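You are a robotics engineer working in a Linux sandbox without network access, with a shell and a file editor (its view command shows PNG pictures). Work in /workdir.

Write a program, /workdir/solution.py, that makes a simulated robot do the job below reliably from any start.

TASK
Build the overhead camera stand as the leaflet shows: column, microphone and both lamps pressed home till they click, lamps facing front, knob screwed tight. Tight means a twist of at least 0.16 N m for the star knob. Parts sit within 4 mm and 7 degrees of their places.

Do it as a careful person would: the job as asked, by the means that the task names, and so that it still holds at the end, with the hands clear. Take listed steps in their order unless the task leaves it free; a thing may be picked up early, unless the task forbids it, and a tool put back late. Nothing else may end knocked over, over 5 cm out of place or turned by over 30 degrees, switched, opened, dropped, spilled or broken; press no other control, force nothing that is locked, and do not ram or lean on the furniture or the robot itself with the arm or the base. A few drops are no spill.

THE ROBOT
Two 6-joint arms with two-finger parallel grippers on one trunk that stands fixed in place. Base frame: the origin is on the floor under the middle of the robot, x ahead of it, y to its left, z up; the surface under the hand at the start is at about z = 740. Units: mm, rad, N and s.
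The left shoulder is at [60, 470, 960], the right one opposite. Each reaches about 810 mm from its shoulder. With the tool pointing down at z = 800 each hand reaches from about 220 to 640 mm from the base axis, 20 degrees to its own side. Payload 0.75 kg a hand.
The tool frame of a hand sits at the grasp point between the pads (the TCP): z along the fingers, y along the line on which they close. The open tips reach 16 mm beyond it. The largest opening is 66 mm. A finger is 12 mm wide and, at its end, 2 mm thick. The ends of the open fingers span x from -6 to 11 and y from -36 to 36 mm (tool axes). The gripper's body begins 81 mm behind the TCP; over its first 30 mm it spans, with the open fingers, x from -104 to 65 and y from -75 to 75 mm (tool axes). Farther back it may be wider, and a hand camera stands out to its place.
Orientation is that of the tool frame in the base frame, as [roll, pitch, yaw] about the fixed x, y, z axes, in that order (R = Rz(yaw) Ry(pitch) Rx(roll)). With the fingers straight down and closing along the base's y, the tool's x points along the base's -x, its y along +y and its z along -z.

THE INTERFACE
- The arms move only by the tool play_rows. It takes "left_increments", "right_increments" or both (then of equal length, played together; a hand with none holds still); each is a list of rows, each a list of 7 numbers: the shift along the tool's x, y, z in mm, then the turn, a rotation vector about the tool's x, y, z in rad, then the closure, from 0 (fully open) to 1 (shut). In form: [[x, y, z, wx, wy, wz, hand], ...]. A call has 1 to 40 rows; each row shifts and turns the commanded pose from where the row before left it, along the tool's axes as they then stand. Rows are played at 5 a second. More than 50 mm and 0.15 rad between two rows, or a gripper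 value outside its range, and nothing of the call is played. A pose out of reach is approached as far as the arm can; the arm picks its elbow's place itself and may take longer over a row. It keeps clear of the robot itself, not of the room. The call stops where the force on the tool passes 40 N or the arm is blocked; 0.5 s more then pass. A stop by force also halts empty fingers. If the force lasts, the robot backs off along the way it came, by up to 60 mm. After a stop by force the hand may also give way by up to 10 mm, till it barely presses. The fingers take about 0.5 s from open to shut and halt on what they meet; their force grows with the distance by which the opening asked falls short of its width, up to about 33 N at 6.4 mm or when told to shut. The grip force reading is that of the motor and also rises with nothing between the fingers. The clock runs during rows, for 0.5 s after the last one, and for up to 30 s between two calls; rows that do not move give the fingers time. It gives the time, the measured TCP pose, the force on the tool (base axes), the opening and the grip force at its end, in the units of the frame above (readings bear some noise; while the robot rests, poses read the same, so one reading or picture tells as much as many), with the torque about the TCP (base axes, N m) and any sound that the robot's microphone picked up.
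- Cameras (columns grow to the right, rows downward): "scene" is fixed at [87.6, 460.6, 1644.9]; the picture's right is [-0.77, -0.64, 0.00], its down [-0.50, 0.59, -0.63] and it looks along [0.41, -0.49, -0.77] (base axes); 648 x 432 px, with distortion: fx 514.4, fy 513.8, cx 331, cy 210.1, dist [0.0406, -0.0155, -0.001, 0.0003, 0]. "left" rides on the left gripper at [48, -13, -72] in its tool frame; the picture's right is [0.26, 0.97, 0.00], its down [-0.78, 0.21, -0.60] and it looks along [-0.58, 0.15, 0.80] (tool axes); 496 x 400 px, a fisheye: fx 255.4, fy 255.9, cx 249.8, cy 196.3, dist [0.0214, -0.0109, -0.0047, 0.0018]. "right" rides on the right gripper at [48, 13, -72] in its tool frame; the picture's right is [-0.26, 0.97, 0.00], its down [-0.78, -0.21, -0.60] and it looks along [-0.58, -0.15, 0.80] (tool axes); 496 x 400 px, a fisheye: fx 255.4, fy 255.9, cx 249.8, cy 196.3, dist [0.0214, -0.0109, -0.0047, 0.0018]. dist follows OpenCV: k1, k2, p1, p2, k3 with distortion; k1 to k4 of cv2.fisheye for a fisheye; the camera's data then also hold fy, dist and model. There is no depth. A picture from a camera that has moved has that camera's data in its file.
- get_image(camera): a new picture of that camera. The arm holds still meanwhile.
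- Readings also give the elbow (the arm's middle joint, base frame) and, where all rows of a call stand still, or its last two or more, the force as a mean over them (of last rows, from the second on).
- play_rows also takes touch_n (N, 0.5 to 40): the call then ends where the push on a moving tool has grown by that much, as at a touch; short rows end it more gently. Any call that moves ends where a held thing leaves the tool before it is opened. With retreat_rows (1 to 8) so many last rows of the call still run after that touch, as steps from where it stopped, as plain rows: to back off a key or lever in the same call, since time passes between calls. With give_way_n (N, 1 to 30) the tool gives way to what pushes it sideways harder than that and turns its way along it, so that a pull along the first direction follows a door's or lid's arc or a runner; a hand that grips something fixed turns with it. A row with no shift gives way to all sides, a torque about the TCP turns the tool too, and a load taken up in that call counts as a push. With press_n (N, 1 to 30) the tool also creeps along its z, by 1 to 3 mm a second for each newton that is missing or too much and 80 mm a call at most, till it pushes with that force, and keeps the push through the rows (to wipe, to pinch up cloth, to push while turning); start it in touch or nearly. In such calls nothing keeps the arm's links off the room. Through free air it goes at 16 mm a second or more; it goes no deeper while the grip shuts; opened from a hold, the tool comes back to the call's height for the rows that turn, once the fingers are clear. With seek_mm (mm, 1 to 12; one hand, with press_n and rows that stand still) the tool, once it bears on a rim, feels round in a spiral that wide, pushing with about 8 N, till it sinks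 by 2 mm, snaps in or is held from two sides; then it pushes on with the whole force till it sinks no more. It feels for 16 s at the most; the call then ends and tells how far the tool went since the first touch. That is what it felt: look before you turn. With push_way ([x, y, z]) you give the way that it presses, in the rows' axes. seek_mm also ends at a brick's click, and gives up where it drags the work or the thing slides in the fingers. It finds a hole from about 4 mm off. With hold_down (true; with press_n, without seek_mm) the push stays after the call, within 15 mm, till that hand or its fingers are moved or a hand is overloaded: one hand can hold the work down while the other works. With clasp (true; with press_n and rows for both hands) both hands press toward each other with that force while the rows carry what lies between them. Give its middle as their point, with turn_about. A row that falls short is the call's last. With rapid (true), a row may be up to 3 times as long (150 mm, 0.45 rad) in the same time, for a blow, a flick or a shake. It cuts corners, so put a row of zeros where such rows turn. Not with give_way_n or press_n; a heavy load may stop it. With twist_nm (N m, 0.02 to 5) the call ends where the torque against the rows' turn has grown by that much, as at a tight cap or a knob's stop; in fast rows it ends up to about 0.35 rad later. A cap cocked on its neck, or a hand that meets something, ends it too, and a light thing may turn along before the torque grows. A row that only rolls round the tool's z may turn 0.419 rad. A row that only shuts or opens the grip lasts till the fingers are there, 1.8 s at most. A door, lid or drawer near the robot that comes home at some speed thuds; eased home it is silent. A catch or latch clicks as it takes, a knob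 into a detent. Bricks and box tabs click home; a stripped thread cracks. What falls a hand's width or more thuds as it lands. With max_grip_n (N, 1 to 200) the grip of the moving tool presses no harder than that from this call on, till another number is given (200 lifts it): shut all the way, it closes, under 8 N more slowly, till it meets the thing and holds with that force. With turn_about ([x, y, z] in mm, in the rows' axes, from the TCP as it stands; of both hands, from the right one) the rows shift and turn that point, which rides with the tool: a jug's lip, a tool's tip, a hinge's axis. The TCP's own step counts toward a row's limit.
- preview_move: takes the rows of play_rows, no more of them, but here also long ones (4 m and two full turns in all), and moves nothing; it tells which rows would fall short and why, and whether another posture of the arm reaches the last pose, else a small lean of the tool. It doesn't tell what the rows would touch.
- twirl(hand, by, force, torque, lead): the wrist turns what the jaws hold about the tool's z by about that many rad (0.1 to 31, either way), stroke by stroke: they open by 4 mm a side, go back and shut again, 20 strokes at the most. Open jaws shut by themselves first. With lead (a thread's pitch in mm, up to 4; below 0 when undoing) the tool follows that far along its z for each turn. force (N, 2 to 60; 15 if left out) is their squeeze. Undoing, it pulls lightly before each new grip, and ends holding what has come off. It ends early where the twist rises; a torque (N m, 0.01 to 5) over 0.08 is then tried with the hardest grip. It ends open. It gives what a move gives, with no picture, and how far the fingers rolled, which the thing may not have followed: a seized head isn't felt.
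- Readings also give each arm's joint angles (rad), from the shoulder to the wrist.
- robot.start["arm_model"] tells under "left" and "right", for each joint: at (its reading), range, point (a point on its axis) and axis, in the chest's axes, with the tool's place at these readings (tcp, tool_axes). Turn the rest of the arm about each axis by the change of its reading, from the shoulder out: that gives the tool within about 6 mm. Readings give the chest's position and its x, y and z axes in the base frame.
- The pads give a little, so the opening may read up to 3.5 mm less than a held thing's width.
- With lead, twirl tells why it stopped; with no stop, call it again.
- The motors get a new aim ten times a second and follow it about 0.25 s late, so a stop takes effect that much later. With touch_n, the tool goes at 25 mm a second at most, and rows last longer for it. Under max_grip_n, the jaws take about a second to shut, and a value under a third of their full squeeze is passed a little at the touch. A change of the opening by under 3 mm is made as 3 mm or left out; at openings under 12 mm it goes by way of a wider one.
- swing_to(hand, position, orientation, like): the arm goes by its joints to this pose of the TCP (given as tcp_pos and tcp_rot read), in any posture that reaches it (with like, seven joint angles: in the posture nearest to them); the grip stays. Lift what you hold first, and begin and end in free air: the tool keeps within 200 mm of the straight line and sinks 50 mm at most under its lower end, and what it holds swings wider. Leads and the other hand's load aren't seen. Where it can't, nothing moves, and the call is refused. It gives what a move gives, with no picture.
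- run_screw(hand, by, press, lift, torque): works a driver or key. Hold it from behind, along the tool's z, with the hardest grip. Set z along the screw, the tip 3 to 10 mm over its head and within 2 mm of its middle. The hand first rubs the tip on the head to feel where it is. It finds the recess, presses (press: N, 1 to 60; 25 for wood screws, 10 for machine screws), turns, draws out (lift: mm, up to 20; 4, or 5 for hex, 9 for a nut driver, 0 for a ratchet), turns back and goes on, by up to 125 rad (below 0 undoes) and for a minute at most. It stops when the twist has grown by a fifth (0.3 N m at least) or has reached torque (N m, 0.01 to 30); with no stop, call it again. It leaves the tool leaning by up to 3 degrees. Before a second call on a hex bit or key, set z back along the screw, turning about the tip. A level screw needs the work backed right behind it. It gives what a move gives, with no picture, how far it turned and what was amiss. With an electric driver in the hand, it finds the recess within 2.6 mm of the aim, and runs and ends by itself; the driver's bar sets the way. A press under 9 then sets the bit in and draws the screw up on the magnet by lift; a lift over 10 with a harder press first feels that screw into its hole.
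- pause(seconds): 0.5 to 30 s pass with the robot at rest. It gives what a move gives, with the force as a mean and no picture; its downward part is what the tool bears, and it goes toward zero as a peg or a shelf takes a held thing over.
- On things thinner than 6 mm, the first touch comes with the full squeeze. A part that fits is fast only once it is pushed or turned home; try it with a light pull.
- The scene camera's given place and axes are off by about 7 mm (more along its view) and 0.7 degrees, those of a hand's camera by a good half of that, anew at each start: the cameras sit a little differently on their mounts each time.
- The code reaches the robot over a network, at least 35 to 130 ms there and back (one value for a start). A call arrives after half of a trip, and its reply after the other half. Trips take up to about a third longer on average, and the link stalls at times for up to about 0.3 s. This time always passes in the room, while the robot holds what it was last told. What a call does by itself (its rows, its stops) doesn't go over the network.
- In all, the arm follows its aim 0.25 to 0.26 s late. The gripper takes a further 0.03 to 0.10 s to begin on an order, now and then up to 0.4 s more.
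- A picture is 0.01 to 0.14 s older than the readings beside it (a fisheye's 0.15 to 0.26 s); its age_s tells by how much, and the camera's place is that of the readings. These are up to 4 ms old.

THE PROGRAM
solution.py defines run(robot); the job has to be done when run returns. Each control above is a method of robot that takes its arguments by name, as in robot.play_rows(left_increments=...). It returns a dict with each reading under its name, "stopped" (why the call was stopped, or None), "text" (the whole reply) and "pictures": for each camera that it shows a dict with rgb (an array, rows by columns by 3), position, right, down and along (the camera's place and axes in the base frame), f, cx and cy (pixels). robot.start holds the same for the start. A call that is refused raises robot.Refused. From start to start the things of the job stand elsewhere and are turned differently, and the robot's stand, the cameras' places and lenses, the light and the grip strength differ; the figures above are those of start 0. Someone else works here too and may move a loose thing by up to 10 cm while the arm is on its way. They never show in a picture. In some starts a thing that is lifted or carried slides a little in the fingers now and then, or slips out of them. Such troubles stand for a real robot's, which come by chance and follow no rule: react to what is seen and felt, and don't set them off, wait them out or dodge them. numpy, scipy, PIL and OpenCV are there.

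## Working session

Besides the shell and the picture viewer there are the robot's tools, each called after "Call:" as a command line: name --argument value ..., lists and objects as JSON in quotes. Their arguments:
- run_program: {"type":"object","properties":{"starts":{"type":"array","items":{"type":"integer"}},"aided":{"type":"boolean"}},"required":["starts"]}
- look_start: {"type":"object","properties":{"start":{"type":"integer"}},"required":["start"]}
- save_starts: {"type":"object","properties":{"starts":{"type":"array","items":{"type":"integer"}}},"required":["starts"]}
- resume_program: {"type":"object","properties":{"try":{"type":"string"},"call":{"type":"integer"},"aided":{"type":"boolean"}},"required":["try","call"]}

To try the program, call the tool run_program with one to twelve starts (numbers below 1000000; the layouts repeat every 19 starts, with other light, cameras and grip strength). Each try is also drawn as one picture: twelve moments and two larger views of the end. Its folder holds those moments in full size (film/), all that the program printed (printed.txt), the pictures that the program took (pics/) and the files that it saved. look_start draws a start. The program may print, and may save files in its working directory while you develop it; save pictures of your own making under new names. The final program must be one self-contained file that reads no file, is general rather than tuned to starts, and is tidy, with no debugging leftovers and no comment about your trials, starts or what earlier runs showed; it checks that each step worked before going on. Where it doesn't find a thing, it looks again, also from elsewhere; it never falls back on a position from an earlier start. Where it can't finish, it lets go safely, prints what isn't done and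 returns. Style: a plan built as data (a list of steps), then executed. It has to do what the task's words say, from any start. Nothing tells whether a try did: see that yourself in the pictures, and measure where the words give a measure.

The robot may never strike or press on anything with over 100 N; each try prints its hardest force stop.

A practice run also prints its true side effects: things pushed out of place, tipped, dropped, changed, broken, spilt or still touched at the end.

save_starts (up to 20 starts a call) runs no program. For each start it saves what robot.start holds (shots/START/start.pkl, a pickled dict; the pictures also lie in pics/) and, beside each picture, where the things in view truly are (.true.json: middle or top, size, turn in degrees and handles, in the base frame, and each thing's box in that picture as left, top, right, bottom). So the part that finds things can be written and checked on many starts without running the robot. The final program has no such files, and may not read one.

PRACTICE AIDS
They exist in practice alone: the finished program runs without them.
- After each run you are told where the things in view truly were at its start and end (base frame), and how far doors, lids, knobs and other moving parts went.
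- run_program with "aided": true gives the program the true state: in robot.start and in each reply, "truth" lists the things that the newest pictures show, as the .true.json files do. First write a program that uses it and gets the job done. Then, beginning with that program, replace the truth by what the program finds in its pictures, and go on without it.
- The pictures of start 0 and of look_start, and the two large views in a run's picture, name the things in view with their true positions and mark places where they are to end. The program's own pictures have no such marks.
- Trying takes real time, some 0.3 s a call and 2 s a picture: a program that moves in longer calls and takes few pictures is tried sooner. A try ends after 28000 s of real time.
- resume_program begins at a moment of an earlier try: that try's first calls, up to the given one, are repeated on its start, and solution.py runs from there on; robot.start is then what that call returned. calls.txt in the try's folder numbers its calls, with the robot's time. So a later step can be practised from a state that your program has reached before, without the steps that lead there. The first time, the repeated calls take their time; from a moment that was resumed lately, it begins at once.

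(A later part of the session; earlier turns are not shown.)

```bash
cd /workdir; cat src/d_view.py
```

```text
# ---------------------------------------------------------------- pictures
GREYS = ('metal', 'white')


class View:
    """One picture, its lens, and the camera's pose as far as it is known."""

    def __init__(self, picture):
        self.rgb = np.asarray(picture['rgb'])
        self.height, self.width = self.rgb.shape[:2]
        self.focal = np.array([picture['f'], picture.get('fy', picture['f'])], float)
        self.centre = np.array([picture['cx'], picture['cy']], float)
        self.dist = np.array(picture.get('dist', np.zeros(5)), float)
        self.fisheye = picture.get('model') == 'fisheye'
        axes = np.array([picture[k] for k in ('right', 'down', 'along')], float).T
        self.T = pose(picture['position'], Rotation.from_matrix(axes).as_matrix())
        self.smooth = cv2.GaussianBlur(self.rgb.astype(np.float32), (0, 0), 0.7)
        self.free = np.zeros((self.height, self.width), np.uint8)
        self.free[3:-3, 3:-3] = 1
        if self.fisheye:
            v, u = np.indices(self.free.shape)
            self.free[np.hypot(u - self.centre[0], v - self.centre[1]) > 1.03 * self.focal[0]] = 0

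    def pixels(self, points):
        """Pixels of points in the outer frame."""
        x = (np.asarray(points, float) - self.T[:3, 3]) @ self.T[:3, :3]
        k = self.dist
        if self.fisheye:
            r = np.maximum(np.hypot(x[..., 0], x[..., 1]), 1e-9)
            t = np.minimum(np.arctan2(r, x[..., 2]), 1.6)
            s = t * t
            xy = x[..., :2] * (t * (1 + s * (k[0] + s * (k[1] + s * (k[2] + s * k[3])))) / r)[..., None]
        else:
            a, b = np.moveaxis(np.clip(x[..., :2] / np.maximum(x[..., 2:], 1e-3), -1.2, 1.2), -1, 0)
            s = a * a + b * b
            g = 1 + s * (k[0] + s * (k[1] + s * k[4]))
            xy = np.stack([a * g + 2 * k[2] * a * b + k[3] * (s + 2 * a * a),
                           b * g + k[2] * (s + 2 * b * b) + 2 * k[3] * a * b], -1)
        return xy * self.focal + self.centre

    def rays(self, pixels):
        xy = (np.asarray(pixels, float).reshape(-1, 2) - self.centre) / self.focal
        k = self.dist
        if self.fisheye:
            r = np.maximum(np.linalg.norm(xy, axis=1), 1e-9)
            t = r
            for _ in range(4):
                s = t * t
                t = r / (1 + s * (k[0] + s * (k[1] + s * (k[2] + s * k[3]))))
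            x = np.c_[xy * (np.sin(t) / r)[:, None], np.cos(t)]
        else:
            x = unit(np.c_[cv2.undistortPoints(xy[:, None], np.eye(3), k)[:, 0], np.ones(len(xy))])
        return x @ self.T[:3, :3].T

    def on_level(self, pixels, z):
        d = self.rays(pixels)
        return self.T[:3, 3] + d * ((z - self.T[2, 3]) / np.minimum(d[:, 2], -1e-3))[:, None]

    def at(self, image, uv):
        """An image's values at these pixels, zero outside."""
        u, v = np.rint(uv[..., 0]).astype(int), np.rint(uv[..., 1]).astype(int)
        inside = (u >= 0) & (u < self.width) & (v >= 0) & (v < self.height)
        values = image[np.clip(v, 0, self.height - 1), np.clip(u, 0, self.width - 1)]
        return values * (inside if values.ndim == inside.ndim else inside[..., None])

    def sort_colours(self, cast=None):
        """Rate each pixel for each paint, against the table's grey. Gives the camera's colour cast."""
        log = np.log(self.smooth + 2)
        uv = np.mgrid[0:self.width:6, 0:self.height:6].reshape(2, -1).T
        spots = self.at(log, uv[(self.at(self.free, uv) > 0) & (self.rays(uv)[:, 2] < -0.25)])
        spots = spots if len(spots) > 50 else log[self.free > 0]
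        spots = spots[spots[:, 1] > np.percentile(spots[:, 1], 88) - 0.42]
        if cast is None:
            tint = spots - spots[:, 1:2]
            cast = np.median(tint[tint[:, 2] > np.percentile(tint[:, 2], 45)], axis=0)
        log -= np.float32(cast + np.median(spots[:, 1]))
        a, b, light = log[..., 0] - log[..., 1], log[..., 2] - log[..., 1], log[..., 1]
        hue, vivid = np.degrees(np.arctan2(-b, a)), np.hypot(a, b)
        warm = ramp(0.5 * a - 0.85 * b, 0.10, 0.17)
        grey = ramp(vivid, 0.3, 0.2) * (1 - warm)
        plain = np.clip(np.dstack([400 * a, 400 * b, 200 * light])[::3, ::3] + 128, 0, 255).astype(np.uint8)
        odd = cv2.absdiff(plain, cv2.medianBlur(plain, 31)).max(2)
        paints = dict(wood=warm * ramp(vivid, 0.62, 0.48) * ramp(hue, 30, 42) * ramp(light, -0.9, -0.6),
                      yellow=ramp(vivid, 0.42, 0.6) * ramp(np.abs(hue - 78), 19, 13),
                      orange=ramp(vivid, 0.34, 0.5) * ramp(np.abs(hue - 44), 19, 13),
                      red=ramp(vivid, 0.25, 0.45) * ramp(np.abs(hue - 6), 24, 15),
                      teal=ramp(-a, 0.12, 0.3) * ramp(np.abs(b), 0.32, 0.2),
                      dark=ramp(light, -0.25, -0.5) * ramp(vivid, 0.55, 0.4),
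                      metal=np.maximum(grey, 0.35 * ramp(vivid, 0.4, 0.3)) * ramp(light, -0.95, -0.6),
                      white=np.maximum(grey, 0.35 * ramp(vivid, 0.4, 0.3)) * ramp(light, -0.7, -0.35),
                      light=ramp(light, -0.75, -0.4),
                      odd=cv2.resize(ramp(odd, 8, 24), (self.width, self.height)))
        self.paints = {name: (255 * rating).astype(np.uint8) for name, rating in paints.items()}
        return cast

    def silhouette(self):
        """A copy that shows only the wood, without the gaps that the parts leave in it."""
        view = copy(self)
        wood = cv2.morphologyEx(self.paints['wood'] * self.free, cv2.MORPH_OPEN, disc(5))
        wood = cv2.morphologyEx(wood, cv2.MORPH_CLOSE, disc(45))
        view.smooth = cv2.GaussianBlur(np.dstack([wood] * 3).astype(np.float32), (0, 0), 1.2)
        view.paints = dict(self.paints, wood=wood)
        return view

    def border(self, solid, T):
        """The outline, in pixels, of the box round a solid."""
        corners = carry(T, list(product(*zip(solid.lo, solid.hi))))
        if (carry(inv(self.T), corners)[:, 2] < 3).any():
            return None
        share = np.linspace(0, 1, 5)[:, None]
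        points = np.vstack([a + share * (b - a) for a, b in rim(corners, self.T)])
        return np.rint(self.pixels(points)).astype(np.int32)

    def unexplained(self, paint, bodies):
        """The pixels of a paint that stand out and belong to none of these bodies."""
        rating = self.paints[paint].copy()
        if paint in GREYS:
            rating = cv2.multiply(rating, self.paints['odd'], scale=1 / 255)
        alike = GREYS if paint in GREYS else (paint,)
        for shape, T in bodies:
            for solid in shape.solids:
                border = self.border(solid, T) if solid.paint in alike else None
                if border is not None:
                    cv2.fillPoly(rating, [border], 0)
                    cv2.polylines(rating, [border], True, 0, 3)
        return rating

    def colours(self, shape, T, others):
        """How well the picture's colours bear out a shape, from 0 to 1."""
        uv = self.pixels(carry(T, shape.corners))
        lo, hi = uv.min(0), uv.max(0)
        lo, hi = np.maximum(lo - 0.15 * (hi - lo), 0), np.minimum(hi + 0.15 * (hi - lo), self.free.shape[::-1])
        uv = np.mgrid[lo[0]:hi[0]:28j, lo[1]:hi[1]:28j].reshape(2, -1).T
        uv = uv[self.at(self.free, uv) > 0]
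        eye, rays = self.T[:3, 3], self.rays(uv)
        depth = shape.hit(carry(inv(T), eye), rays @ T[:3, :3])
        inside = np.isfinite(depth.min(0))
        shown = inside & ~self.hidden(eye + rays * np.minimum(depth.min(0), 1e4)[:, None], others)
        agree, count = 0.0, 0.0
        for i, solid in enumerate(shape.solids):
            if solid.paint:
                own = uv[shown & (depth.argmin(0) == i)]
                agree, count = agree + self.at(self.paints[solid.paint], own).sum() / 255, count + len(own)
        paint = shape.solids[0].paint
        spill = 0 if paint in GREYS else self.at(self.unexplained(paint, others), uv[~inside]).sum() / 255
        return float(agree / max(count, 1)), float(spill / max(count, 1))

    def hidden(self, points, bodies, slack=1.2):
        """Which points lie behind one of the bodies, given as (shape, pose)."""
        eye = self.T[:3, 3]
        rays = points - eye
        reach = 1 - slack / np.linalg.norm(rays, axis=1)
        out = np.zeros(len(points), bool)
        for shape, T in bodies:
            if shape.solids and len(points):
                out |= shape.hit(carry(inv(T), eye), rays @ T[:3, :3]).min(0) < reach
        return out

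    def in_line(self, shape, T, bodies):
        """Those of the bodies that may stand between the camera and a shape."""
        def cone(shape, T):
            sight = carry(T, shape.bounds.mean(0)) - self.T[:3, 3]
            return unit(sight), np.arcsin(shape.size / 2 / norm(sight)) if norm(sight) > shape.size / 2 else np.pi
        if not shape.solids:
            return []
        sight, width = cone(shape, T)
        return [body for body in bodies for other, extra in [cone(*body)]
                if np.arccos(np.clip(sight @ other, -1, 1)) < width + extra]

    def marks(self, shape, T, others=(), spacing=3.5):
        """The points of a shape's lines that this picture shows."""
        rows = shape.outline(carry(inv(T), self.T[:3, 3]))
        index = np.nonzero(rows[:, 9] > 0)[0]
        rows = rows[index]
        X = carry(T, rows[:, :3])
        uv = self.pixels(X)
        step = self.pixels(X + 0.5 * rows[:, 3:6] @ T[:3, :3].T) - uv
        pitch = 2 * np.linalg.norm(step, axis=1) * shape.pitch
        stride = np.clip(np.rint(spacing / np.maximum(pitch, 0.1)), 1, 8).astype(int)
        keep = index % stride == 0
        keep[keep] = ~self.hidden(carry(T, rows[keep, 6:9]), [(shape, T)])
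        whole = (rows[keep, 9] * stride[keep]).sum()
        keep &= self.at(self.free, uv) > 0
        keep[keep] = ~self.hidden(X[keep], others)
        X, uv, normal = X[keep], uv[keep], unit(step[keep])[:, ::-1] * [-1, 1]
        pull = np.stack([((self.pixels(X + 0.01 * e) - uv) * normal).sum(1) * 100 for e in np.eye(3)], 1)
        return SimpleNamespace(uv=uv, normal=normal, weight=rows[keep, 9], line=rows[keep, 10].astype(int),
                               share=(rows[keep, 9] * stride[keep]).sum() / max(whole, 1e-6),
                               scale=np.linalg.norm(pull, axis=1), pull=np.c_[pull, np.cross(X - T[:3, 3], pull)])

    def edges(self, marks, reach):
        """Offsets along each mark's normal, and how strong an edge lies at each."""
        d = np.arange(-reach - 1, reach + 1.01, 0.5)
        spots = (marks.uv[:, None] + d[None, :, None] * marks.normal[:, None]).astype(np.float32)
        along = (marks.normal[:, None, ::-1] * [1, -1]).astype(np.float32)
        colour = sum(cv2.remap(self.smooth, spots + s * along, None, cv2.INTER_LINEAR,
                               borderMode=cv2.BORDER_REPLICATE) for s in (-1.2, 0, 1.2)) / 3
        slope = (colour[:, 2:] - colour[:, :-2]) / np.sqrt(colour[:, 1:-1].mean(2, keepdims=True) + 12)
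        total, count = slope.copy(), np.ones(len(slope))
        same = (marks.line[1:] == marks.line[:-1]) & (np.linalg.norm(np.diff(marks.uv, axis=0), axis=1) < 9)
        total[1:] += slope[:-1] * same[:, None, None]
        total[:-1] += slope[1:] * same[:, None, None]
        count[1:] += same
        count[:-1] += same
        slope = total / count[:, None, None]
        grey = slope.mean(2, keepdims=True)
        strength = np.sqrt(grey[..., 0] ** 2 + 2.0 * ((slope - grey) ** 2).mean(2))
        strength *= self.at(self.free, spots[:, 1:-1])
        a, b, c = strength[:, :-2], strength[:, 1:-1], strength[:, 2:]
        peak = (b > a) & (b >= c) & (a > 0) & (c > 0)
        return d[2:-2] + peak * 0.25 * (a - c) / np.minimum(a - 2 * b + c, -1e-6), peak * b

    def match(self, marks, width):
        """For each mark the offset of the likeliest edge, and how clear that edge is (0 to 1)."""
        d, strength = self.edges(marks, np.ceil(2.2 * width + 1))
        clear = clearness(strength)
        best = np.argmax(clear * strength ** 0.3 * np.exp(-0.5 * (d / width) ** 2), axis=1)
        rows = np.arange(len(d))
        return d[rows, best], clear[rows, best]

    def scan(self, marks, cover, rng):
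        """Of the nudges that a covariance allows, the one that lays most marks on edges."""
        width = np.sqrt(((marks.pull @ cover) * marks.pull).sum(1)).mean()
        reach = np.ceil(min(3 * width + 3, 45))
        clear = clearness(self.edges(marks, reach)[1], 0.45).astype(np.float32)
        stiff = np.linalg.inv(cover)
        mean, rows = np.zeros(6), np.arange(len(clear))
        for blur in np.geomspace(max(1.0, width / 3), 0.8, 3):
            near = cv2.dilate(clear, np.ones((1, 2 * int(blur) + 1), np.uint8))
            near = cv2.blur(cv2.dilate(near, np.ones((1, 3), np.uint8)), (2 * int(blur) + 3, 1))
            near[:, [0, -1]] = near.mean(1, keepdims=True)
            tries = mean + rng.standard_normal((500, 6)) @ np.linalg.cholesky(cover).T
            tries[0] = mean
            at = np.clip(np.rint(2 * (tries @ marks.pull.T + reach)).astype(int), 0, near.shape[1] - 1)
            score = near[rows, at] @ marks.weight / marks.weight.sum() - 0.004 * ((tries @ stiff) * tries).sum(1)
            best = tries[np.argsort(-score)[:20]]
            mean, cover = best[0], np.cov(best.T) + 0.02 * cover
        return mean

    def align(self, shape, start, cover, others=(), guess=None, seed=0):
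        """Fit a shape to the picture's edges, from a pose known to within a covariance."""
        rng, stiff = np.random.default_rng(seed), np.linalg.inv(cover)
        T, search = start, cover
        if guess is not None:
            near = spread(3 + shape.size / 60, 50, 30, min(12, 900 / shape.size))
            T, search = guess, np.linalg.inv(stiff + np.diag(near ** -2.0))
        others = self.in_line(shape, T, others)
        for width in (0, 0, 1.8, 1.2, 1.0):
            marks = self.marks(shape, T, others)
            if len(marks.uv) < 8:
                return None
            if not width:
                if np.sqrt(((marks.pull @ search) * marks.pull).sum(1)).mean() > 1.2:
                    T, search = nudged(T, self.scan(marks, search, rng)), search / 9
                continue
            grain = 0.55 + 0.16 * marks.scale
            offset, clear = self.match(marks, width * np.median(grain) / 0.8)
            trust = marks.weight * clear / grain ** 2 / (1 + 0.25 * np.bincount(marks.line)[marks.line])
            step, drift = np.zeros(6), gap(T, start)
            for _ in range(4):
                miss = (offset - marks.pull @ step) / grain
                weighted = marks.pull.T * trust / (1 + (miss / width) ** 2) ** 2
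                knowledge = 2 * weighted @ marks.pull
                step = np.linalg.solve(knowledge + stiff, 2 * weighted @ offset - stiff @ drift)
            T = nudged(T, step)
        hit = clear * np.exp(-0.5 * ((offset - marks.pull @ step) / grain) ** 2)
        drift = gap(T, start)
        edges = float(hit @ marks.weight / marks.weight.sum())
        agree, spill = self.colours(shape, T, others) if shape.solids else (1.0, 0.0)
        return SimpleNamespace(T=T, knowledge=knowledge, edges=edges, agree=agree, spill=spill,
                               score=edges * agree, told=False, share=marks.share, count=float(marks.weight.sum()),
                               surprise=float(np.sqrt(drift @ stiff @ drift)))


def ramp(x, zero, one):
    return np.clip((np.float32(x) - zero) / (one - zero), 0, 1)


def disc(size):
    return cv2.getStructuringElement(cv2.MORPH_ELLIPSE, (size, size))


def rim(points, camera):
    """The pairs of points between which the outline of their hull runs, seen from a camera."""
    x = carry(inv(camera), points)
    flat_view = (x[:, :2] / np.maximum(x[:, 2:], 2)).astype(np.float32)
    hull = points[cv2.convexHull(flat_view, returnPoints=False)[:, 0]]
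    return list(zip(hull, np.roll(hull, -1, axis=0)))


def clearness(strength, faint=0.2):
    return strength ** 2 / (strength ** 2 + faint ** 2)
```

```bash
cd /workdir; cat src/f_world.py src/g_plan.py
```

```text
# ---------------------------------------------------------------- what is known of the bench
class Thing:
    """A part or a board. Its pose is kept relative to what carries it: a hand, a part, or nothing.
    A part that is built in has a home on its carrier, and some play there."""

    def __init__(self, name, kind=None):
        self.name, self.kind = name, kind or name
        self.shape = SHAPES[self.kind]
        self.parent, self.local, self.pivot = None, None, np.zeros(3)
        self.home, self.play, self.place = None, None, np.array([450.0, 0, TABLE])

    @property
    def known(self):
        return self.local is not None and (not isinstance(self.parent, Thing) or self.parent.known)

    @property
    def seated(self):
        return self.home is not None

    @property
    def root(self):
        return self.parent.root if isinstance(self.parent, Thing) else self

    @property
    def T(self):
        return self.local if self.parent is None else self.parent.T @ self.local

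    @property
    def middle(self):
        return carry(self.T, self.shape.bounds.mean(0))


class Belief:
    """A Kalman filter over the arms' joint errors, the cameras' mounts and the things' poses."""

    def __init__(self, arms, things):
        self.arms, self.things = arms, things
        keys = [*arms, *[(arm, 'mount') for arm in arms], *things]
        self.slot = {key: slice(6 * i, 6 * i + 6) for i, key in enumerate(keys)}
        self.P = np.eye(6 * len(keys))
        for arm in arms:
            self.forget(arm, np.full(6, 0.035))
            self.forget((arm, 'mount'), spread(4.5, 4.5, 0.35, 0.35))

    def forget(self, key, sigma):
        i = self.slot[key]
        self.P[i, :], self.P[:, i] = 0, 0
        self.doubt(key, sigma)

    def doubt(self, key, sigma, pivot=None):
        """Add to the uncertainty; a pivot is the point of a thing about which it may have turned."""
        M = np.diag(sigma) if pivot is None else lever(-key.local[:3, :3] @ pivot) * sigma
        self.P[self.slot[key], self.slot[key]] += M @ M.T

    def put(self, thing, T, sigma, parent=None):
        thing.parent, thing.local = parent, T if parent is None else inv(parent.T) @ T
        self.forget(thing, sigma)

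    def bodies(self, *without):
        return [(t.shape, t.T) for t in self.things if t.known and t not in without]

    def aim(self, view):
        view.T = view.arm.chain(view.q + view.arm.offset)[0] @ view.arm.mount

    def effect(self, view, thing, origin):
        """How errors in the state show as a nudge of a thing (or the fingers) in front of a camera."""
        A = np.zeros((6, len(self.P)))
        tool, J = view.arm.chain(view.q + view.arm.offset)[:2]
        A[:, self.slot[view.arm, 'mount']] = -lever(origin - view.T[:3, 3]) @ np.kron(np.eye(2), tool[:3, :3])
        while isinstance(thing, Thing):
            axes = np.eye(3) if thing.parent is None else thing.parent.T[:3, :3]
            A[:, self.slot[thing]] = lever(origin - thing.T[:3, 3]) @ np.kron(np.eye(2), axes)
            thing = thing.parent
        if thing is not view.arm:
            A[:, self.slot[view.arm]] = -lever(origin - tool[:3, 3]) @ J
        return A

    def cover(self, view, thing):
        A = self.effect(view, thing, thing.T[:3, 3])
        return A @ self.P @ A.T

    def learn(self, view, thing, fit):
        """Take in a fit of a thing, or of an arm's own fingers."""
        seen = inv(view.T) @ fit.T
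        A = self.effect(view, thing, fit.T[:3, 3])
        cover = A @ self.P @ A.T
        gain = self.P @ A.T @ np.linalg.inv(cover)
        for _ in range(2):
            change = gain @ gap(view.T @ seen, thing.T)
            for arm in self.arms:
                arm.offset = arm.offset + change[self.slot[arm]]
                arm.mount = nudged(arm.mount, change[self.slot[arm, 'mount']])
            for t in self.things:
                if t.local is not None:
                    t.local = nudged(t.local, change[self.slot[t]])
            self.aim(view)
        self.P -= gain @ (cover - np.linalg.inv(np.linalg.inv(cover) + fit.knowledge)) @ gain.T
        self.P = (self.P + self.P.T) / 2

    def snapshot(self):
        return (self.P.copy(), [(a.offset, a.mount) for a in self.arms], [(t.parent, t.local) for t in self.things])

    def restore(self, snapshot):
        self.P = snapshot[0].copy()
        for arm, state in zip(self.arms, snapshot[1]):
            arm.offset, arm.mount = state
        for t, state in zip(self.things, snapshot[2]):
            t.parent, t.local = state

    def fit(self, view, thing, guess=None):
        """The best fit of a thing in a picture; the less is known, the more tries it gets."""
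        self.aim(view)
        cover, others, best = self.cover(view, thing), self.bodies(thing), None
        tries = 1 + int(min(np.sqrt(np.trace(cover[:3, :3])) / 5, 7 if thing.kind == 'board' else 2))
        for seed in range(tries):
            fit = view.align(thing.shape, thing.T, cover, others, best.T if best and seed % 2 else guess, seed)
            if fit and (fit.share > 0.2 or fit.count > 40):
                best = max(best or fit, fit, key=lambda f: f.score / (1 + f.spill))
            if best and (best.edges > 0.85 or best.score < 0.15):
                break
        return best

    def see(self, view, thing, guess=None, least=0.3):
        """Fit a thing in a picture and, if it is plainly there, learn from the fit."""
        fit = self.fit(view, thing, guess)
        if fit is not None:
            sharp = fit.edges > 0.7 and fit.agree > least / 2
            fit.good = fit.surprise < 6 and (sharp or fit.score > least and fit.edges > 0.4)
            if fit.good:
                self.learn(view, thing, fit)
                if thing.kind in SIDED:
                    self.tell_sides(view, thing, fit)
        return fit

    def tell_sides(self, view, thing, fit):
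        """Turn a thing round where its colours say so, and note whether they have plainly told."""
        others, half_turn = view.in_line(thing.shape, thing.T, self.bodies(thing)), flat(0, 0, 0, 180)
        this, that = (view.colours(thing.shape, T, others)[0] for T in (thing.T, thing.T @ half_turn))
        if that > this + 0.08:
            thing.local, fit.score = thing.local @ half_turn, fit.edges * that
        fit.told = abs(this - that) > 0.08

    def floor(self, points):
        """The height of the table, board or base plate under each point."""
        z = np.full(len(points), TABLE)
        for t in self.things:
            if t.kind in GROUND and t.known:
                plate = t.shape.solids[0]
                z[(np.abs(carry(inv(t.T), points)[:, :2]) < plate.half[:2]).all(1)] = TABLE + plate.hi[2]
        return z

    def guesses(self, thing, views, centre, radius, lying, count):
        """Poses near a place at which the pictures have a thing's colours."""
        cell, size = 4.0, thing.shape.size
        axes = [np.arange(max(c - radius, lo) - size / 2, min(c + radius, hi) + size / 2, cell)
                for c, lo, hi in zip(centre, (190, -680), (780, 680))]
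        grid = np.stack([*np.meshgrid(*axes, indexing='ij'), np.zeros([len(a) for a in axes])], -1)
        level = thing.kind in GROUND
        grid[..., 2] = TABLE if level else self.floor(grid.reshape(-1, 3)).reshape(grid.shape[:2])
        core, pad = thing.shape.core(90 if level else 40), int(size / 2 / cell) + 2
        others = self.bodies(thing, *[t for t in self.things if t.root is thing])
        for view in views:
            self.aim(view)
        ratings = {paint: [view.unexplained(paint, others) for view in views] for paint in {p for _, p in core}}
        layers = {}

        def layer(paint, height):
            if (paint, height) not in layers:
                total, seen = 0.02 * 255 * 0.3, 0.02
                for view, rating in zip(views, ratings[paint]):
                    uv = view.pixels(grid + height * EZ).astype(np.float32)
                    free = cv2.remap(view.free, uv, None, cv2.INTER_NEAREST)
                    total, seen = total + cv2.remap(rating, uv, None, cv2.INTER_LINEAR) * free, seen + free
                layers[paint, height] = np.pad(np.float32(total / seen / 255), pad)
            return layers[paint, height]

        found, fold = [], HABITS[thing.kind][0]
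        for number, stance in enumerate(stances(thing.kind)):
            if lying != (number > 0):
                continue
            period = 360 if number else 360 / fold if fold else 1
            for yaw in np.arange(0, period, 20 if size < 100 else 5):
                T = flat(0, 0, 0, yaw) @ stance
                score = np.zeros(grid.shape[:2], np.float32)
                for point, paint in core:
                    x, y, z = carry(T, point)
                    i, j = pad + round(x / cell), pad + round(y / cell)
                    score += layer(paint, 7 * int(z / 7) + 3)[i:i + score.shape[0], j:j + score.shape[1]]
                score = cv2.GaussianBlur(score, (0, 0), 0.8) / len(core)
                for _ in range(2):
                    i, j = np.unravel_index(score.argmax(), score.shape)
                    found.append((score[i, j], number, yaw, period, shifted(T, grid[i, j])))
                    score[max(i - 7, 0):i + 8, max(j - 7, 0):j + 8] = 0
        kept = []
        for score, number, yaw, period, T in sorted(found, key=lambda f: -f[0]):
            if score > 0.25 and not any(n == number and abs(wrap(yaw - y, period)) < min(25, 2500 / size)
                                        and apart(T, other)[0] < 25 for n, y, other in kept):
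                kept.append((number, yaw, T))
        return [T for _, _, T in kept[:count]]

    def weigh(self, thing, views, guess, parent, sigma):
        """Take a thing to be near a guessed pose, or in a place on its parent, and rate that by the pictures."""
        if parent is None:
            level = thing.kind in GROUND
            tilt = 0.1 if level else 1.5 if tilt_of(guess) < 1 else 6
            sigma = spread(25, 0.3 if level else 8, tilt, min(25, 1500 / thing.shape.size))
        self.put(thing, guess, sigma, parent)
        for view in views:
            self.aim(view)
        shown = [(v.marks(thing.shape, guess, self.bodies(thing)), v) for v in views]
        shown = sorted([(m.weight.sum() * m.share, v) for m, v in shown if m.share > 0.25], key=lambda s: -s[0])
        total, count, shares = 0.0, 1e-6, 0.0
        for i, (_, view) in enumerate(shown[:3]):
            fit = self.see(view, thing, None if i or parent else guess, least=0.15)
            if fit is not None:
                total += fit.count * fit.score / (1 + fit.spill)
                count, shares = count + fit.count, shares + fit.share
                if total / count < 0.2:
                    break
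        return total / count * min(1.0, 0.55 + 0.55 * shares)

    def choose(self, thing, views, guesses, least, parent=None, sigma=None):
        """Settle on the best of some guesses, if the pictures bear it out. Gives its rating, or else 0."""
        before, best, after = self.snapshot(), 0.0, None
        for guess in guesses:
            score = self.weigh(thing, views, guess, parent, sigma) - 0.03 * (tilt_of(guess) > 10)
            if score > max(best + 0.015, least):
                best, after = score, self.snapshot()
            self.restore(before)
            if best > 0.68:
                break
        self.restore(after or before)
        return best

    def find(self, thing, views, centre, radius):
        """Search the pictures for a thing near a place."""
        upright, lying = (self.guesses(thing, views, centre, radius, *way) for way in ((False, 5), (True, 12)))
        return self.choose(thing, views, upright + lying, 0.33)


# ---------------------------------------------------------------- planning
STAND_OFF, LIFT, BERTH, WRIST_REACH = 45.0, 32.0, 28.0, 588.0
LEAFLET_SLOPE = 0.4


def backed(T, distance):
    """Tool poses drawn back along the fingers."""
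    return T @ pose((0, 0, -distance))


def raised(T, height):
    return pose((0, 0, height)) @ T


def strain(arm, *poses):
    """How awkward the worst of some tool poses is for an arm; inf where one is out of reach."""
    costs = []
    for T in poses:
        q = arm.solve(T)
        room, lean = arm.room(q), np.arccos(np.clip(-T[..., 2, 2], -1, 1))
        cost = 1.6 * lean ** 2 + 1.5 * ramp(room, 0.3, 0) ** 2 + 0.1 * q[..., 5] ** 2 + 0.1 * q[..., 3] ** 2
        costs.append(np.where(room < 0, np.inf, cost + 0.8 * np.maximum(T[..., 2, 0], 0)))
    return np.max(costs, axis=0)


def paced(arm, path, step):
    """Joint angles spread along a path, so that the tool starts and ends gently."""
    places = np.array([arm.chain(q)[0][:3, 3] for q in path])
    lengths = np.maximum(np.abs(np.diff(path, axis=0)).max(1) / 0.1,
                         np.linalg.norm(np.diff(places, axis=0), axis=1) / step)
    way = np.r_[0, np.cumsum(lengths + 1e-6)]
    count = int(1.15 * way[-1] + 2 * min(way[-1], 1)) + 1
    shares = (1 - np.cos(np.arange(1, count + 1) * np.pi / count)) / 2
    return np.stack([np.interp(shares * way[-1], way, joint) for joint in path.T], 1)


def crowding(room):
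    """The cost of having only so much room."""
    return np.inf if room < 1.5 else float(2.5 * ramp(room, 10, 1.5) ** 2)


def holds(kind, T):
    """The ways of gripping a part that lies at T, each with the tool's pose in the part's axes."""
    up, found = T[2, :3], []
    for rank, (axes, width, centre) in enumerate(GRIPS[kind]):
        if axes != 'r':
            across = [sign * {'x': EX, 'y': EY}[axis] for axis in axes for sign in (-1, 1)]
        elif abs(up[2]) > 0.97:
            across = [twin[:3, 0] for twin in twins(kind)]
        else:
            across = [turn(EZ, roll) @ unit(np.cross(EZ, up)) * sign for roll in (0, -15, 15, -30, 30) for sign in (-1, 1)]
        for y in [y for y in across if abs(y @ up) < 0.72]:
            for lean in np.arange(-64, 65, 8):
                z = turn(y, lean) @ unit((up @ y) * y - up)
                R = np.c_[np.cross(y, z), y, z]
                found.append(SimpleNamespace(tool=pose(centre - R @ PAD, R), width=width, centre=np.array(centre),
                                             round=axes == 'r', cost=0.35 * rank + abs(y @ up)))
    return found


class Planner(Belief):
    """Finds grips and ways that keep the hand clear of what is known to be on the bench."""

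    leaflet = np.inf, -np.inf

    def clearance(self, points, bodies):
        """How far some points keep from the table, the leaflet and these bodies, up to 40 mm."""
        x, y, z = points.T
        ahead = np.maximum(self.leaflet[0] + LEAFLET_SLOPE * (z - TABLE) - x, y - self.leaflet[1])
        least = min(40.0, z.min() - TABLE, ahead.min())
        for shape, T in bodies:
            local = carry(inv(T), points)
            near = ((local > shape.bounds[0] - least) & (local < shape.bounds[1] + least)).all(1)
            if near.any():
                least = min(least, shape.distance(local[near]).min())
        return least

    def room(self, arm, opening, poses, bodies):
        """The hand's clearance in these poses; its body is given a wider berth than its fingers."""
        points = hand_points(round(opening), arm.outward)
        parts = ((points[points[:, 2] > -45], 0.0), (points[points[:, 2] <= -45], 3.0))
        return min(self.clearance(np.vstack([carry(T, part) for T in poses]), bodies) - berth for part, berth in parts)

    def way(self, arm, goal):
        """Joint angles that take the hand, and what it holds, up, across and down to a pose."""
        start, bodies = arm.T, self.bodies(arm.load)
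        points = hand_points(round(arm.width), arm.outward)[::2]
        if arm.load:
            points = np.vstack([points, carry(arm.load.local, arm.load.shape.skin)])

        def climb(T, level):
            poses = np.array([raised(T, h) for h in np.linspace(0, max(level - T[2, 3], 0), 6)])
            wrist = poses[:, :3, 3] - WRIST_TO_TCP * T[:3, 2] - arm.shoulder
            reach = max(WRIST_REACH, norm(wrist[0]))
            over = np.linalg.norm(wrist[:, :2], axis=1) - np.sqrt(np.maximum(reach ** 2 - wrist[:, 2] ** 2, 0))
            poses[:, :2, 3] -= np.maximum(over, 0)[:, None] * unit(wrist[:, :2])
            return np.clip(arm.solve(poses), JOINT_LOW + arm.offset - 0.1, JOINT_HIGH + arm.offset + 0.05)

        def least(path):
            return min(self.clearance(carry(arm.chain(q)[0], points), bodies) for q in path)

        best, low = (-np.inf,), min(start[2, 3], goal[2, 3])
        for level in np.arange(low, max(low + 1, 1130), 25):
            up, down = climb(start, level), climb(goal, level)[::-1]
            across = np.linspace(up[-1], down[0], int(np.abs(down[0] - up[-1]).max() / 0.03) + 3)
            over, ends = least(across), least([*up[1:], *down[:-1]])
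            merit = min(over / BERTH, 1) + min(ends / 6, 1)
            if merit > best[0] + 0.02:
                best = merit, min(over, ends), (up, across, down)
            if over >= BERTH and ends > min(5, least([up[0], down[-1]]) - 1):
                break
        if best[1] < -4:
            raise Trouble('there is no clear way')
        return np.vstack([paced(arm, leg, step) for leg, step in zip(best[2], (20, 26 if arm.load else 34, 20))])

    def viewpoint(self, point, distance, arms, unlike=()):
        """An arm and a pose from which its camera sees a point well, and otherwise than from some poses."""
        turns = np.array([facing(heading, lean) for heading in range(-150, 151, 15) for lean in range(-20, 51, 10)])
        options = []
        for arm, extra in product(arms, (0, 50, 100)):
            sight = arm.mount[:3, 3] + (distance + extra) * unit(np.array([16, 0, 32]) - arm.mount[:3, 3])
            poses = np.array([pose(point - R @ sight, R) for R in turns])
            cost = strain(arm, poses) + extra / 70 + 0.15 * np.abs(arm.solve(poses) - arm.joints).sum(1)
            for T in unlike:
                cost += 3 * ramp(unit(poses[:, :3, 3] - point) @ unit(T[:3, 3] - point), 0.8, 1.0)
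            options += [(c, arm, T) for c, T in zip(cost, poses) if np.isfinite(c)]
        for _, arm, T in sorted(options, key=lambda option: option[0]):
            if self.room(arm, WIDEST, [T], self.bodies()) > 25:
                return arm, T
        return None, None

    def best_pose(self, poses, opening, arms, bodies, rise=0.0):
        """The arm and the pose among some that is easiest to take up, coming from behind or above."""
        options = [(c + 0.03 * np.abs(arm.solve(T) - arm.joints).sum(), arm, T) for arm in arms
                   for c, T in zip(strain(arm, poses, raised(poses, rise)), poses) if np.isfinite(c)]
        best = (np.inf, None, None)
        for cost, arm, T in sorted(options, key=lambda option: option[0])[:150]:
            if cost < best[0]:
                cost += crowding(self.room(arm, opening, [T, raised(T, rise)], bodies))
                best = min(best, (cost, arm, T), key=lambda option: option[0])
        return best[1:]

    def plan_move(self, part, start, seats, rise, falls=(0,), lift=LIFT):
        """The best arm, grip and seat for taking a part from a pose to one of some seats, or None."""
        others, options = self.bodies(part), []
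        flip = pose(2 * part.shape.bounds.mean(0) * EZ, turn(EX, 180))
        for lying in [start, start @ flip][:1 + (part.kind in REVERSIBLE)]:
            ways = holds(part.kind, lying)
            tools = np.array([way.tool for way in ways]).reshape(-1, 4, 4)
            picks, places = lying @ tools, np.array(seats)[:, None] @ tools
            for arm in self.arms:
                q = arm.solve(picks)
                cost = strain(arm, picks, raised(picks, lift), backed(picks, STAND_OFF)) + [way.cost for way in ways]
                cost = cost + 0.03 * np.abs(q - arm.joints).sum(1) + 0.05 * np.abs(arm.solve(places) - q).sum(2)
                cost += 1.3 * strain(arm, places, raised(places, rise), backed(places, 30))
                options += [(cost[i, j], arm, lying, ways[j], seats[i]) for i, j in np.argwhere(np.isfinite(cost))]
        best, at_pick, tried = None, {}, 0
        for cost, arm, lying, way, seat in sorted(options, key=lambda option: option[0]):
            if tried > 300 or best and cost > best.cost:
                break
            if (arm, id(way)) not in at_pick:
                at_pick[arm, id(way)] = self.rate_pick(arm, part, lying, way, others)
            extra, opening = at_pick[arm, id(way)]
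            if cost + extra < (best.cost if best else np.inf):
                tried, T = tried + 1, seat @ way.tool
                cost += extra + self.rate_release(arm, T, way.width, falls, others)[0]
                cost += 1.5 * self.blind(arm, raised(T, rise), raised(seat, rise - 14)[:3, 3], others)
                if cost < (best.cost if best else np.inf):
                    best = SimpleNamespace(cost=cost, arm=arm, lying=lying, hold=way, seat=seat, opening=opening)
        return best

    def blind(self, arm, T, point, bodies):
        """Whether something stands between a hand's camera and a point."""
        eye = carry(T, arm.mount[:3, 3])
        return any(shape.hit(carry(inv(U), eye), [point - eye] @ U[:3, :3]).min() < 0.8 for shape, U in bodies)

    def rate_release(self, arm, T, width, falls, others):
        """What it costs to let a part go at a tool pose, or from one of some heights above it, and that height."""
        best = np.inf, 0.0
        for fall in falls:
            room = self.room(arm, width + 9, [backed(raised(T, fall), d) for d in (0, 15, 30)], others)
            best = min(best, (crowding(room) + fall / 25, fall))
            if room > 9:
                break
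        return best

    def rate_pick(self, arm, part, lying, way, others):
        """What it costs to take a part in some way, and how far to open the fingers for it."""
        shut = carry(way.tool, hand_points(round(way.width + 2), arm.outward))
        if part.shape.distance(shut).min() < 0.2:
            return np.inf, None
        T = lying @ way.tool
        poses = [backed(T, d) for d in (0, 15, 30, STAND_OFF)]
        return min((crowding(self.room(arm, opening, poses, others)) + extra, opening)
                   for opening, extra in ((min(way.width + 16, WIDEST), 0.0), (way.width + 9, 0.4)))

    def spots(self, part):
        """Free places on the table where a part can be put down: some between the arms, some near the part."""
        left, right = [t.T[:2, 3] for t in self.things if t.kind == 'board']
        front, bodies, spots = min(left[0], right[0]), self.bodies(part), []
        grid = product(np.arange(max(front - 170, 260), front + 200, 20), np.arange(right[1] - 190, left[1] + 190, 20))
        ring = np.array([[0, 0, 0], *[twin[:3, 0] for twin in twins('knob')]]) * (part.shape.size / 2 + 12)
        free = [np.array([x, y, TABLE]) for x, y in grid if self.clearance(ring + (x, y, TABLE + 16), bodies) > 15.9]
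        for ends in [[arm.shoulder for arm in self.arms]] * 3 + [[part.middle]] * 3:
            spots += sorted(free, key=lambda spot: max(norm(spot - end) for end in ends))[:1]
            free = [spot for spot in free if norm(spot - spots[-1]) > 70]
        return spots

    def rests(self, part):
        return [flat(*spot, yaw) @ stance for spot in self.spots(part)
                for number, stance in enumerate(stances(part.kind))
                for yaw in (range(0, 360, 45) if number or HABITS[part.kind][0] else [0])]

    def plan_detour(self, part, seats, rise, falls):
        """A first move that puts a part down so that a second can take it to its seat, or None."""
        best = None
        for rest in self.rests(part):
            first = self.plan_move(part, part.T, [rest @ twin for twin in twins(part.kind)], 30)
            if first and (not best or first.cost < best.cost):
                second = self.plan_move(part, first.seat, seats, rise, falls)
                first.cost += second.cost + 0.5 * (tilt_of(rest) > 10) if second else np.inf
                if first.cost < (best.cost if best else np.inf):
                    best = first
        return best

    def plan_rest(self, arm):
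        """Where an arm can put down what it holds, upright if it may be."""
        part = arm.load
        rests = [rest @ twin for rest in self.rests(part) for twin in twins(part.kind)]
        hanging = pose(R=facing(0)) @ part.local
        hanging = raised(hanging, TABLE - carry(hanging, part.shape.skin)[:, 2].min())
        rests = np.array(rests + [shifted(hanging, (*spot[:2], 0)) for spot in self.spots(part)]).reshape(-1, 4, 4)
        poses = rests @ inv(part.local)
        costs = strain(arm, poses, raised(poses, 30)) + 1 - rests[:, 2, 2] + 5 * (np.abs(rests[:, 2, :3]).max(1) < 0.99)
        for i in np.argsort(costs):
            if costs[i] == np.inf:
                break
            if self.rate_release(arm, poses[i], arm.width, (0, 5), self.bodies(part))[0] < np.inf:
                return rests[i]
        raise Trouble(f'there is no place for the {part.name}')
```

```bash
cd /workdir; cat src/x_dev.py; cat dev.sh build.sh nt.sh; ls exp runs | head -120
```

```text
# ---------------------------------------------------------------- development only
import pickle, time, traceback, os, sys
np.set_printoptions(precision=1, suppress=True, linewidth=200)
ROBOT, JOB, DRAW = None, None, True


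class Logged:
    def __init__(self, robot):
        self.robot, self.start, self.Refused, self.n, self.last = robot, robot.start, robot.Refused, 0, robot.start
        self.f = open('log.pk', 'wb')
        pickle.dump(('start', None, robot.start), self.f)

    def __getattr__(self, name):
        if name.startswith('__'):

        def call(**k):
            o = getattr(self.robot, name)(**k)
            self.n += 1
            self.last = dict(self.last, **o)
            pickle.dump((name, k, o), self.f)
            self.f.flush()
            extra = [l[:230] for l in o['text'].split('\n') if not l.startswith(('clock', 'left', 'right_', 'right j', 'chest', 'taken', 'truth', 'stops so'))]
            if extra:
                note('   <', name, *extra)
            return o
        return call


def note(*a):
    head = f"[{ROBOT.n} {ROBOT.last.get('clock', 0):.0f}s]" if ROBOT else ''
    with open('notes.txt', 'a') as f:
        print(head, *[np.round(b, 2) if isinstance(b, (float, np.floating)) else b for b in a], file=f)


def six(T):
    return f'{T[:3, 3]} t{tilt_of(T):.1f} y{yaw_of(T):.1f}'


def overlay(v, bodies, zoom=1.5):
    im = (255 * (v.rgb[..., ::-1] / 255.) ** .7).astype(np.uint8)
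    im = cv2.resize(im, None, fx=zoom, fy=zoom, interpolation=cv2.INTER_CUBIC)
    for i, (s, T) in enumerate(bodies):
        for u in v.marks(s, T, v.in_line(s, T, bodies[:i] + bodies[i + 1:]), 6).uv:
            cv2.circle(im, tuple(np.rint((u + .5) * zoom * 4 - 2).astype(int)), 2, (0, 255, 0), -1, cv2.LINE_AA, 2)
    return cv2.rotate(im, cv2.ROTATE_180)


def hook(cls, name, before=None, after=None):
    old = getattr(cls, name)

    def new(self, *a, **k):
        if before:
            before(self, *a, **k)
        r = old(self, *a, **k)
        if after:
            after(self, r, *a, **k)
        return r
    setattr(cls, name, new)


def dump_state(job, start):
    def ref(x):
        if isinstance(x, Arm): return ('@arm', x.side)
        if isinstance(x, Thing): return ('@thing', x.name)
        if type(x) is list: return [ref(y) for y in x]
        return x
    skip = ('robot', 'shape', 'slot', 'things', 'arms', 'parts', 'boards', 'base')
    plain = lambda o: {k: ref(v) for k, v in vars(o).items() if k not in skip}
    start = {k: v for k, v in start.items() if k not in ('text', 'truth')}
    start['text'] = ''
    start['pictures'] = {k: dict(v, rgb=np.zeros((8, 8, 3), np.uint8)) for k, v in start['pictures'].items()}
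    return dict(start=start, job=plain(job), arms=[plain(a) for a in job.arms], things=[plain(t) for t in job.things])


def load_state(robot):
    import base64, zlib
    st = pickle.loads(zlib.decompress(base64.b64decode(STATE)))
    job = Job(SimpleNamespace(start=st['start']))
    def deref(x):
        if type(x) is tuple and x and isinstance(x[0], str) and x[0] == '@arm': return next(a for a in job.arms if a.side == x[1])
        if type(x) is tuple and x and isinstance(x[0], str) and x[0] == '@thing': return next(t for t in job.things if t.name == x[1])
        if type(x) is list: return [deref(y) for y in x]
        return x
    for o, d in [(job, st['job']), *zip(job.arms, st['arms']), *zip(job.things, st['things'])]:
        vars(o).update({k: deref(v) for k, v in d.items()})
    for o in [job, *job.arms]:
        o.robot = robot
    robot.first = st['start']
    return job


TRUE = {'base': 'camera stand base', 'battery': 'battery pack', 'boom': 'camera boom', 'camera': 'small camera', 'column': 'square column', 'lamp': 'little lamp', 'knob': 'star knob'}
CUR = [None]


def truth_of(t):
    return min([x for x in ROBOT.last.get('truth') or [] if x['name'] == TRUE.get(t.kind, t.kind)], key=lambda x: norm(x['centre'] - t.middle), default=None)


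def after_look(job, v, arm, *w):
    out = [f'stand {v.stand:.2f}' + ' BELIED' * bool(v.belied)] if v.stand else ['BELIED'] if v.belied else []
    for t in dict.fromkeys([*w, *[arm.load] * bool(arm.load)]):
        f = v.fits.get(t)
        s = f'{t.name} ' + (f'{f.edges:.2f}*{f.agree:.2f} s{f.surprise:.0f}' if f else 'NONE')
        if t.name == CUR[0] and t.name in SEATS:
            c = job.parts[SEATS[t.name].carrier]
            rel = inv(SEATS[t.name].on(c)) @ t.T
            if norm(rel[:2, 3]) < 25:
                s += f' miss{rel[:3, 3]} t{tilt_of(rel):.1f} y{wrap(yaw_of(rel), 360 / (HABITS[t.kind][0] or 360)):.1f}'
                a, b = truth_of(t), truth_of(c)
                if a and b:
                    s += f" ERR{(t.middle - c.middle - np.array(a['centre']) + b['centre']) @ c.T[:3, :3]} tt{a['tilt']}/{b['tilt']}"
            if t is arm.load:
                s += f' h{carry(t.local, t.pivot)}'
        out.append(s)
    note('look', arm.side[0], '; '.join(out))
    if DRAW:
        cv2.imwrite(f'v{ROBOT.n:04d}.jpg', overlay(v, job.bodies()), [1, 88])


def show_move(job, m, part, *a, **k):
    P, S = m.lying @ m.hold.tool, getattr(m, 'seat', m.lying) @ m.hold.tool
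    note('took', part.name, m.arm.side, f'cost {m.cost:.1f} w{m.hold.width} c{m.hold.centre} open{m.opening} lean {180 - tilt_of(P):.0f}/{180 - tilt_of(S):.0f} read w{m.arm.width}', six(m.lying))


def after_follow(arm, r, path, free=True, **k):
    if not free or not r:
        T, f = arm.chain(path[-1])[0], sys._getframe(2)
        while f.f_code.co_name in ('glide', 'new'):
            f = f.f_back
        if f.f_code.co_name != 'shift' or not r:
            fit = FIT[0] if FIT[0] and FIT[0].part is arm.load else None
            note('  ', f.f_code.co_name, 'short', gap(T, arm.T)[:3], 'F', np.array(ROBOT.last.get(arm.side + '_mean force', ROBOT.last[arm.side + '_wrist_force'])), *(['miss', fit.miss] if fit else []))


def after_roll(arm, r, *a, **k):
    if k:
        knob = truth_of(JOB.parts['knob'])
        note('   roll', r, f'q6 {arm.q[5]:.2f} w{arm.width}', arm.T[:3, 3], ROBOT.last[arm.side + '_ft_torque'], ROBOT.last[arm.side + '_wrist_force'], knob and (knob['centre'], knob['yaw']))


def before_attempt(job, action, *a):
    global JOB
    JOB = job
    name = action.__name__
    note('==', name, *[getattr(p, 'name', '') for p in a if isinstance(p, Thing)], f'cpu {time.process_time():.0f}')
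    if name.startswith('do_'):
        CUR[0] = a[0].name
        job.step = name[3:], a[0].name
        pickle.dump(dump_state(job, ROBOT.first), open(f'state{ROBOT.n:04d}.pk', 'wb'))


def loud(job, action, *a):
    before_attempt(job, action, *a)
    try:
        action(*a)
    except (Trouble, ValueError) as trouble:
        note('TROUBLE', trouble, traceback.format_exc() if isinstance(trouble, ValueError) else '')
        print('Trouble:', CUR[0], str(trouble)[:60])
        return False
    return True


FIT = [None]
Job.attempt = loud
hook(Bench, 'track', after=lambda j, r, v, things, d: setattr(v, 'stand', r) if d[0].__class__ is not partial else None)
hook(Bench, 'look', after=after_look)
hook(Bench, 'take', after=show_move)
hook(Arm, 'follow', after=after_follow)
hook(Arm, 'roll', after=after_roll)
hook(Fitting, 'run', before=lambda f, t: FIT.__setitem__(0, f))
hook(Belief, 'choose', after=lambda j, r, t, *a, **k: note('  choose', t.name, float(r), (six(t.T) if t.root is not j.base or t is j.base else f'at{SEATS[t.name].miss(t.parent, t)} t{tilt_of(t.local):.1f} y{yaw_of(t.local):.1f}') if r else ''))
hook(Bench, 'search', before=lambda j, p, *a: note('SEARCH', p.name))
hook(Bench, 'survey', after=lambda j, r: note('offsets', *[a.offset * 1000 for a in j.arms], *[gap(a.mount, a.bracket)[:3] for a in j.arms], 'leaflet', j.leaflet))
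hook(Job, 'do_site', after=lambda j, r, b: note('base at', six(j.base.T), j.stand_cost(j.base.T[None])))
plain_run = run


def run(robot):
    global ROBOT
    ROBOT = Logged(robot)
    ROBOT.first = robot.start
    try:
        if 'STATE' in globals():
            job = load_state(ROBOT)
            print('undone', job.execute(PLAN[PLAN.index(job.step):][:STEPS]))
            job.clear_off()
        else:
            plain_run(ROBOT)
        note('END')
    except Exception as e:
        note(traceback.format_exc())
        print('CRASH', CUR[0], repr(e)[:150])
#!/bin/bash
cd /workdir; ./build.sh solution.py a_geom b_shape c_arm d_view e_parts f_world g_plan h_job i_job x_dev "$@"; mkdir -p vers; cp solution.py vers/$(printf %03d $((10#$(ls runs | tail -1 | cut -c1-3)+1))).py
#!/bin/bash
# build.sh OUT parts...
out=$1; shift; cd /workdir; for p in "$@"; do cat src/$p.py; done > $out; python3 -m py_compile $out && wc -l $out
#!/bin/bash
# nt.sh RUN FROM TO : compact notes between two patterns
sed -n "/$2/,/$3/p" /workdir/runs/$1/notes.txt | sed -E 's/base [0-9.*]+ sh[0-9.]+ s[0-9]+;? ?//; s/ sh[0-9.]+ s([0-9]+)/ s\1/g; s/\[ +/[/g; s/  +/ /g; s/ [0-9]+s\]/]/; s/ \(the readings are from.*//; s/hand(\[[^]]*\]).*/h\1/' | cut -c1-${4:-190}
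exp:
ba.pkl
ba.py
base.py
cal.py
cam0.py
cams.pkl
col.pkl
crop.py
d1.py
dbg2.py
dbg3.py
dump.py
edge.py
fake.py
fakedev.py
fing0.py
fing1.py
fr.py
fr2.py
fr3.py
kin.py
kin0.py
knobfit.py
knobfit2.py
lib.py
mdl.py
mkstate.py
q1.py
q2.py
refit.py
replay.py
rf1.py
rf2.py
seats.py
show.py
sides.py
smoke.py
smoke2.py
st.py
stiff.py
sub.py
t1.py
t10.py
t11.py
t12.py
t13.py
t14.py
t15.py
t16.py
t17.py
t18.py
t19.py
t2.py
t20.py
t3.py
t4.py
t5.py
t6.py
t7.py
t8.py
t9.py
t_14.py
t_2.py
t_boom.py
t_z.py
top.py
tr.py

runs:
002_start2
003_start0
004_start2
005_start0
006_start15
006_start2
006_start5
007_start13
008_start0
008_start10
008_start17
008_start18
008_start22
008_start26
008_start28
008_start33
008_start4
008_start8
009_start1
010_start11
010_start15
010_start17
010_start9
011_start15
012_start15
013_start15
014_start0
014_start17
014_start2
014_start9
```

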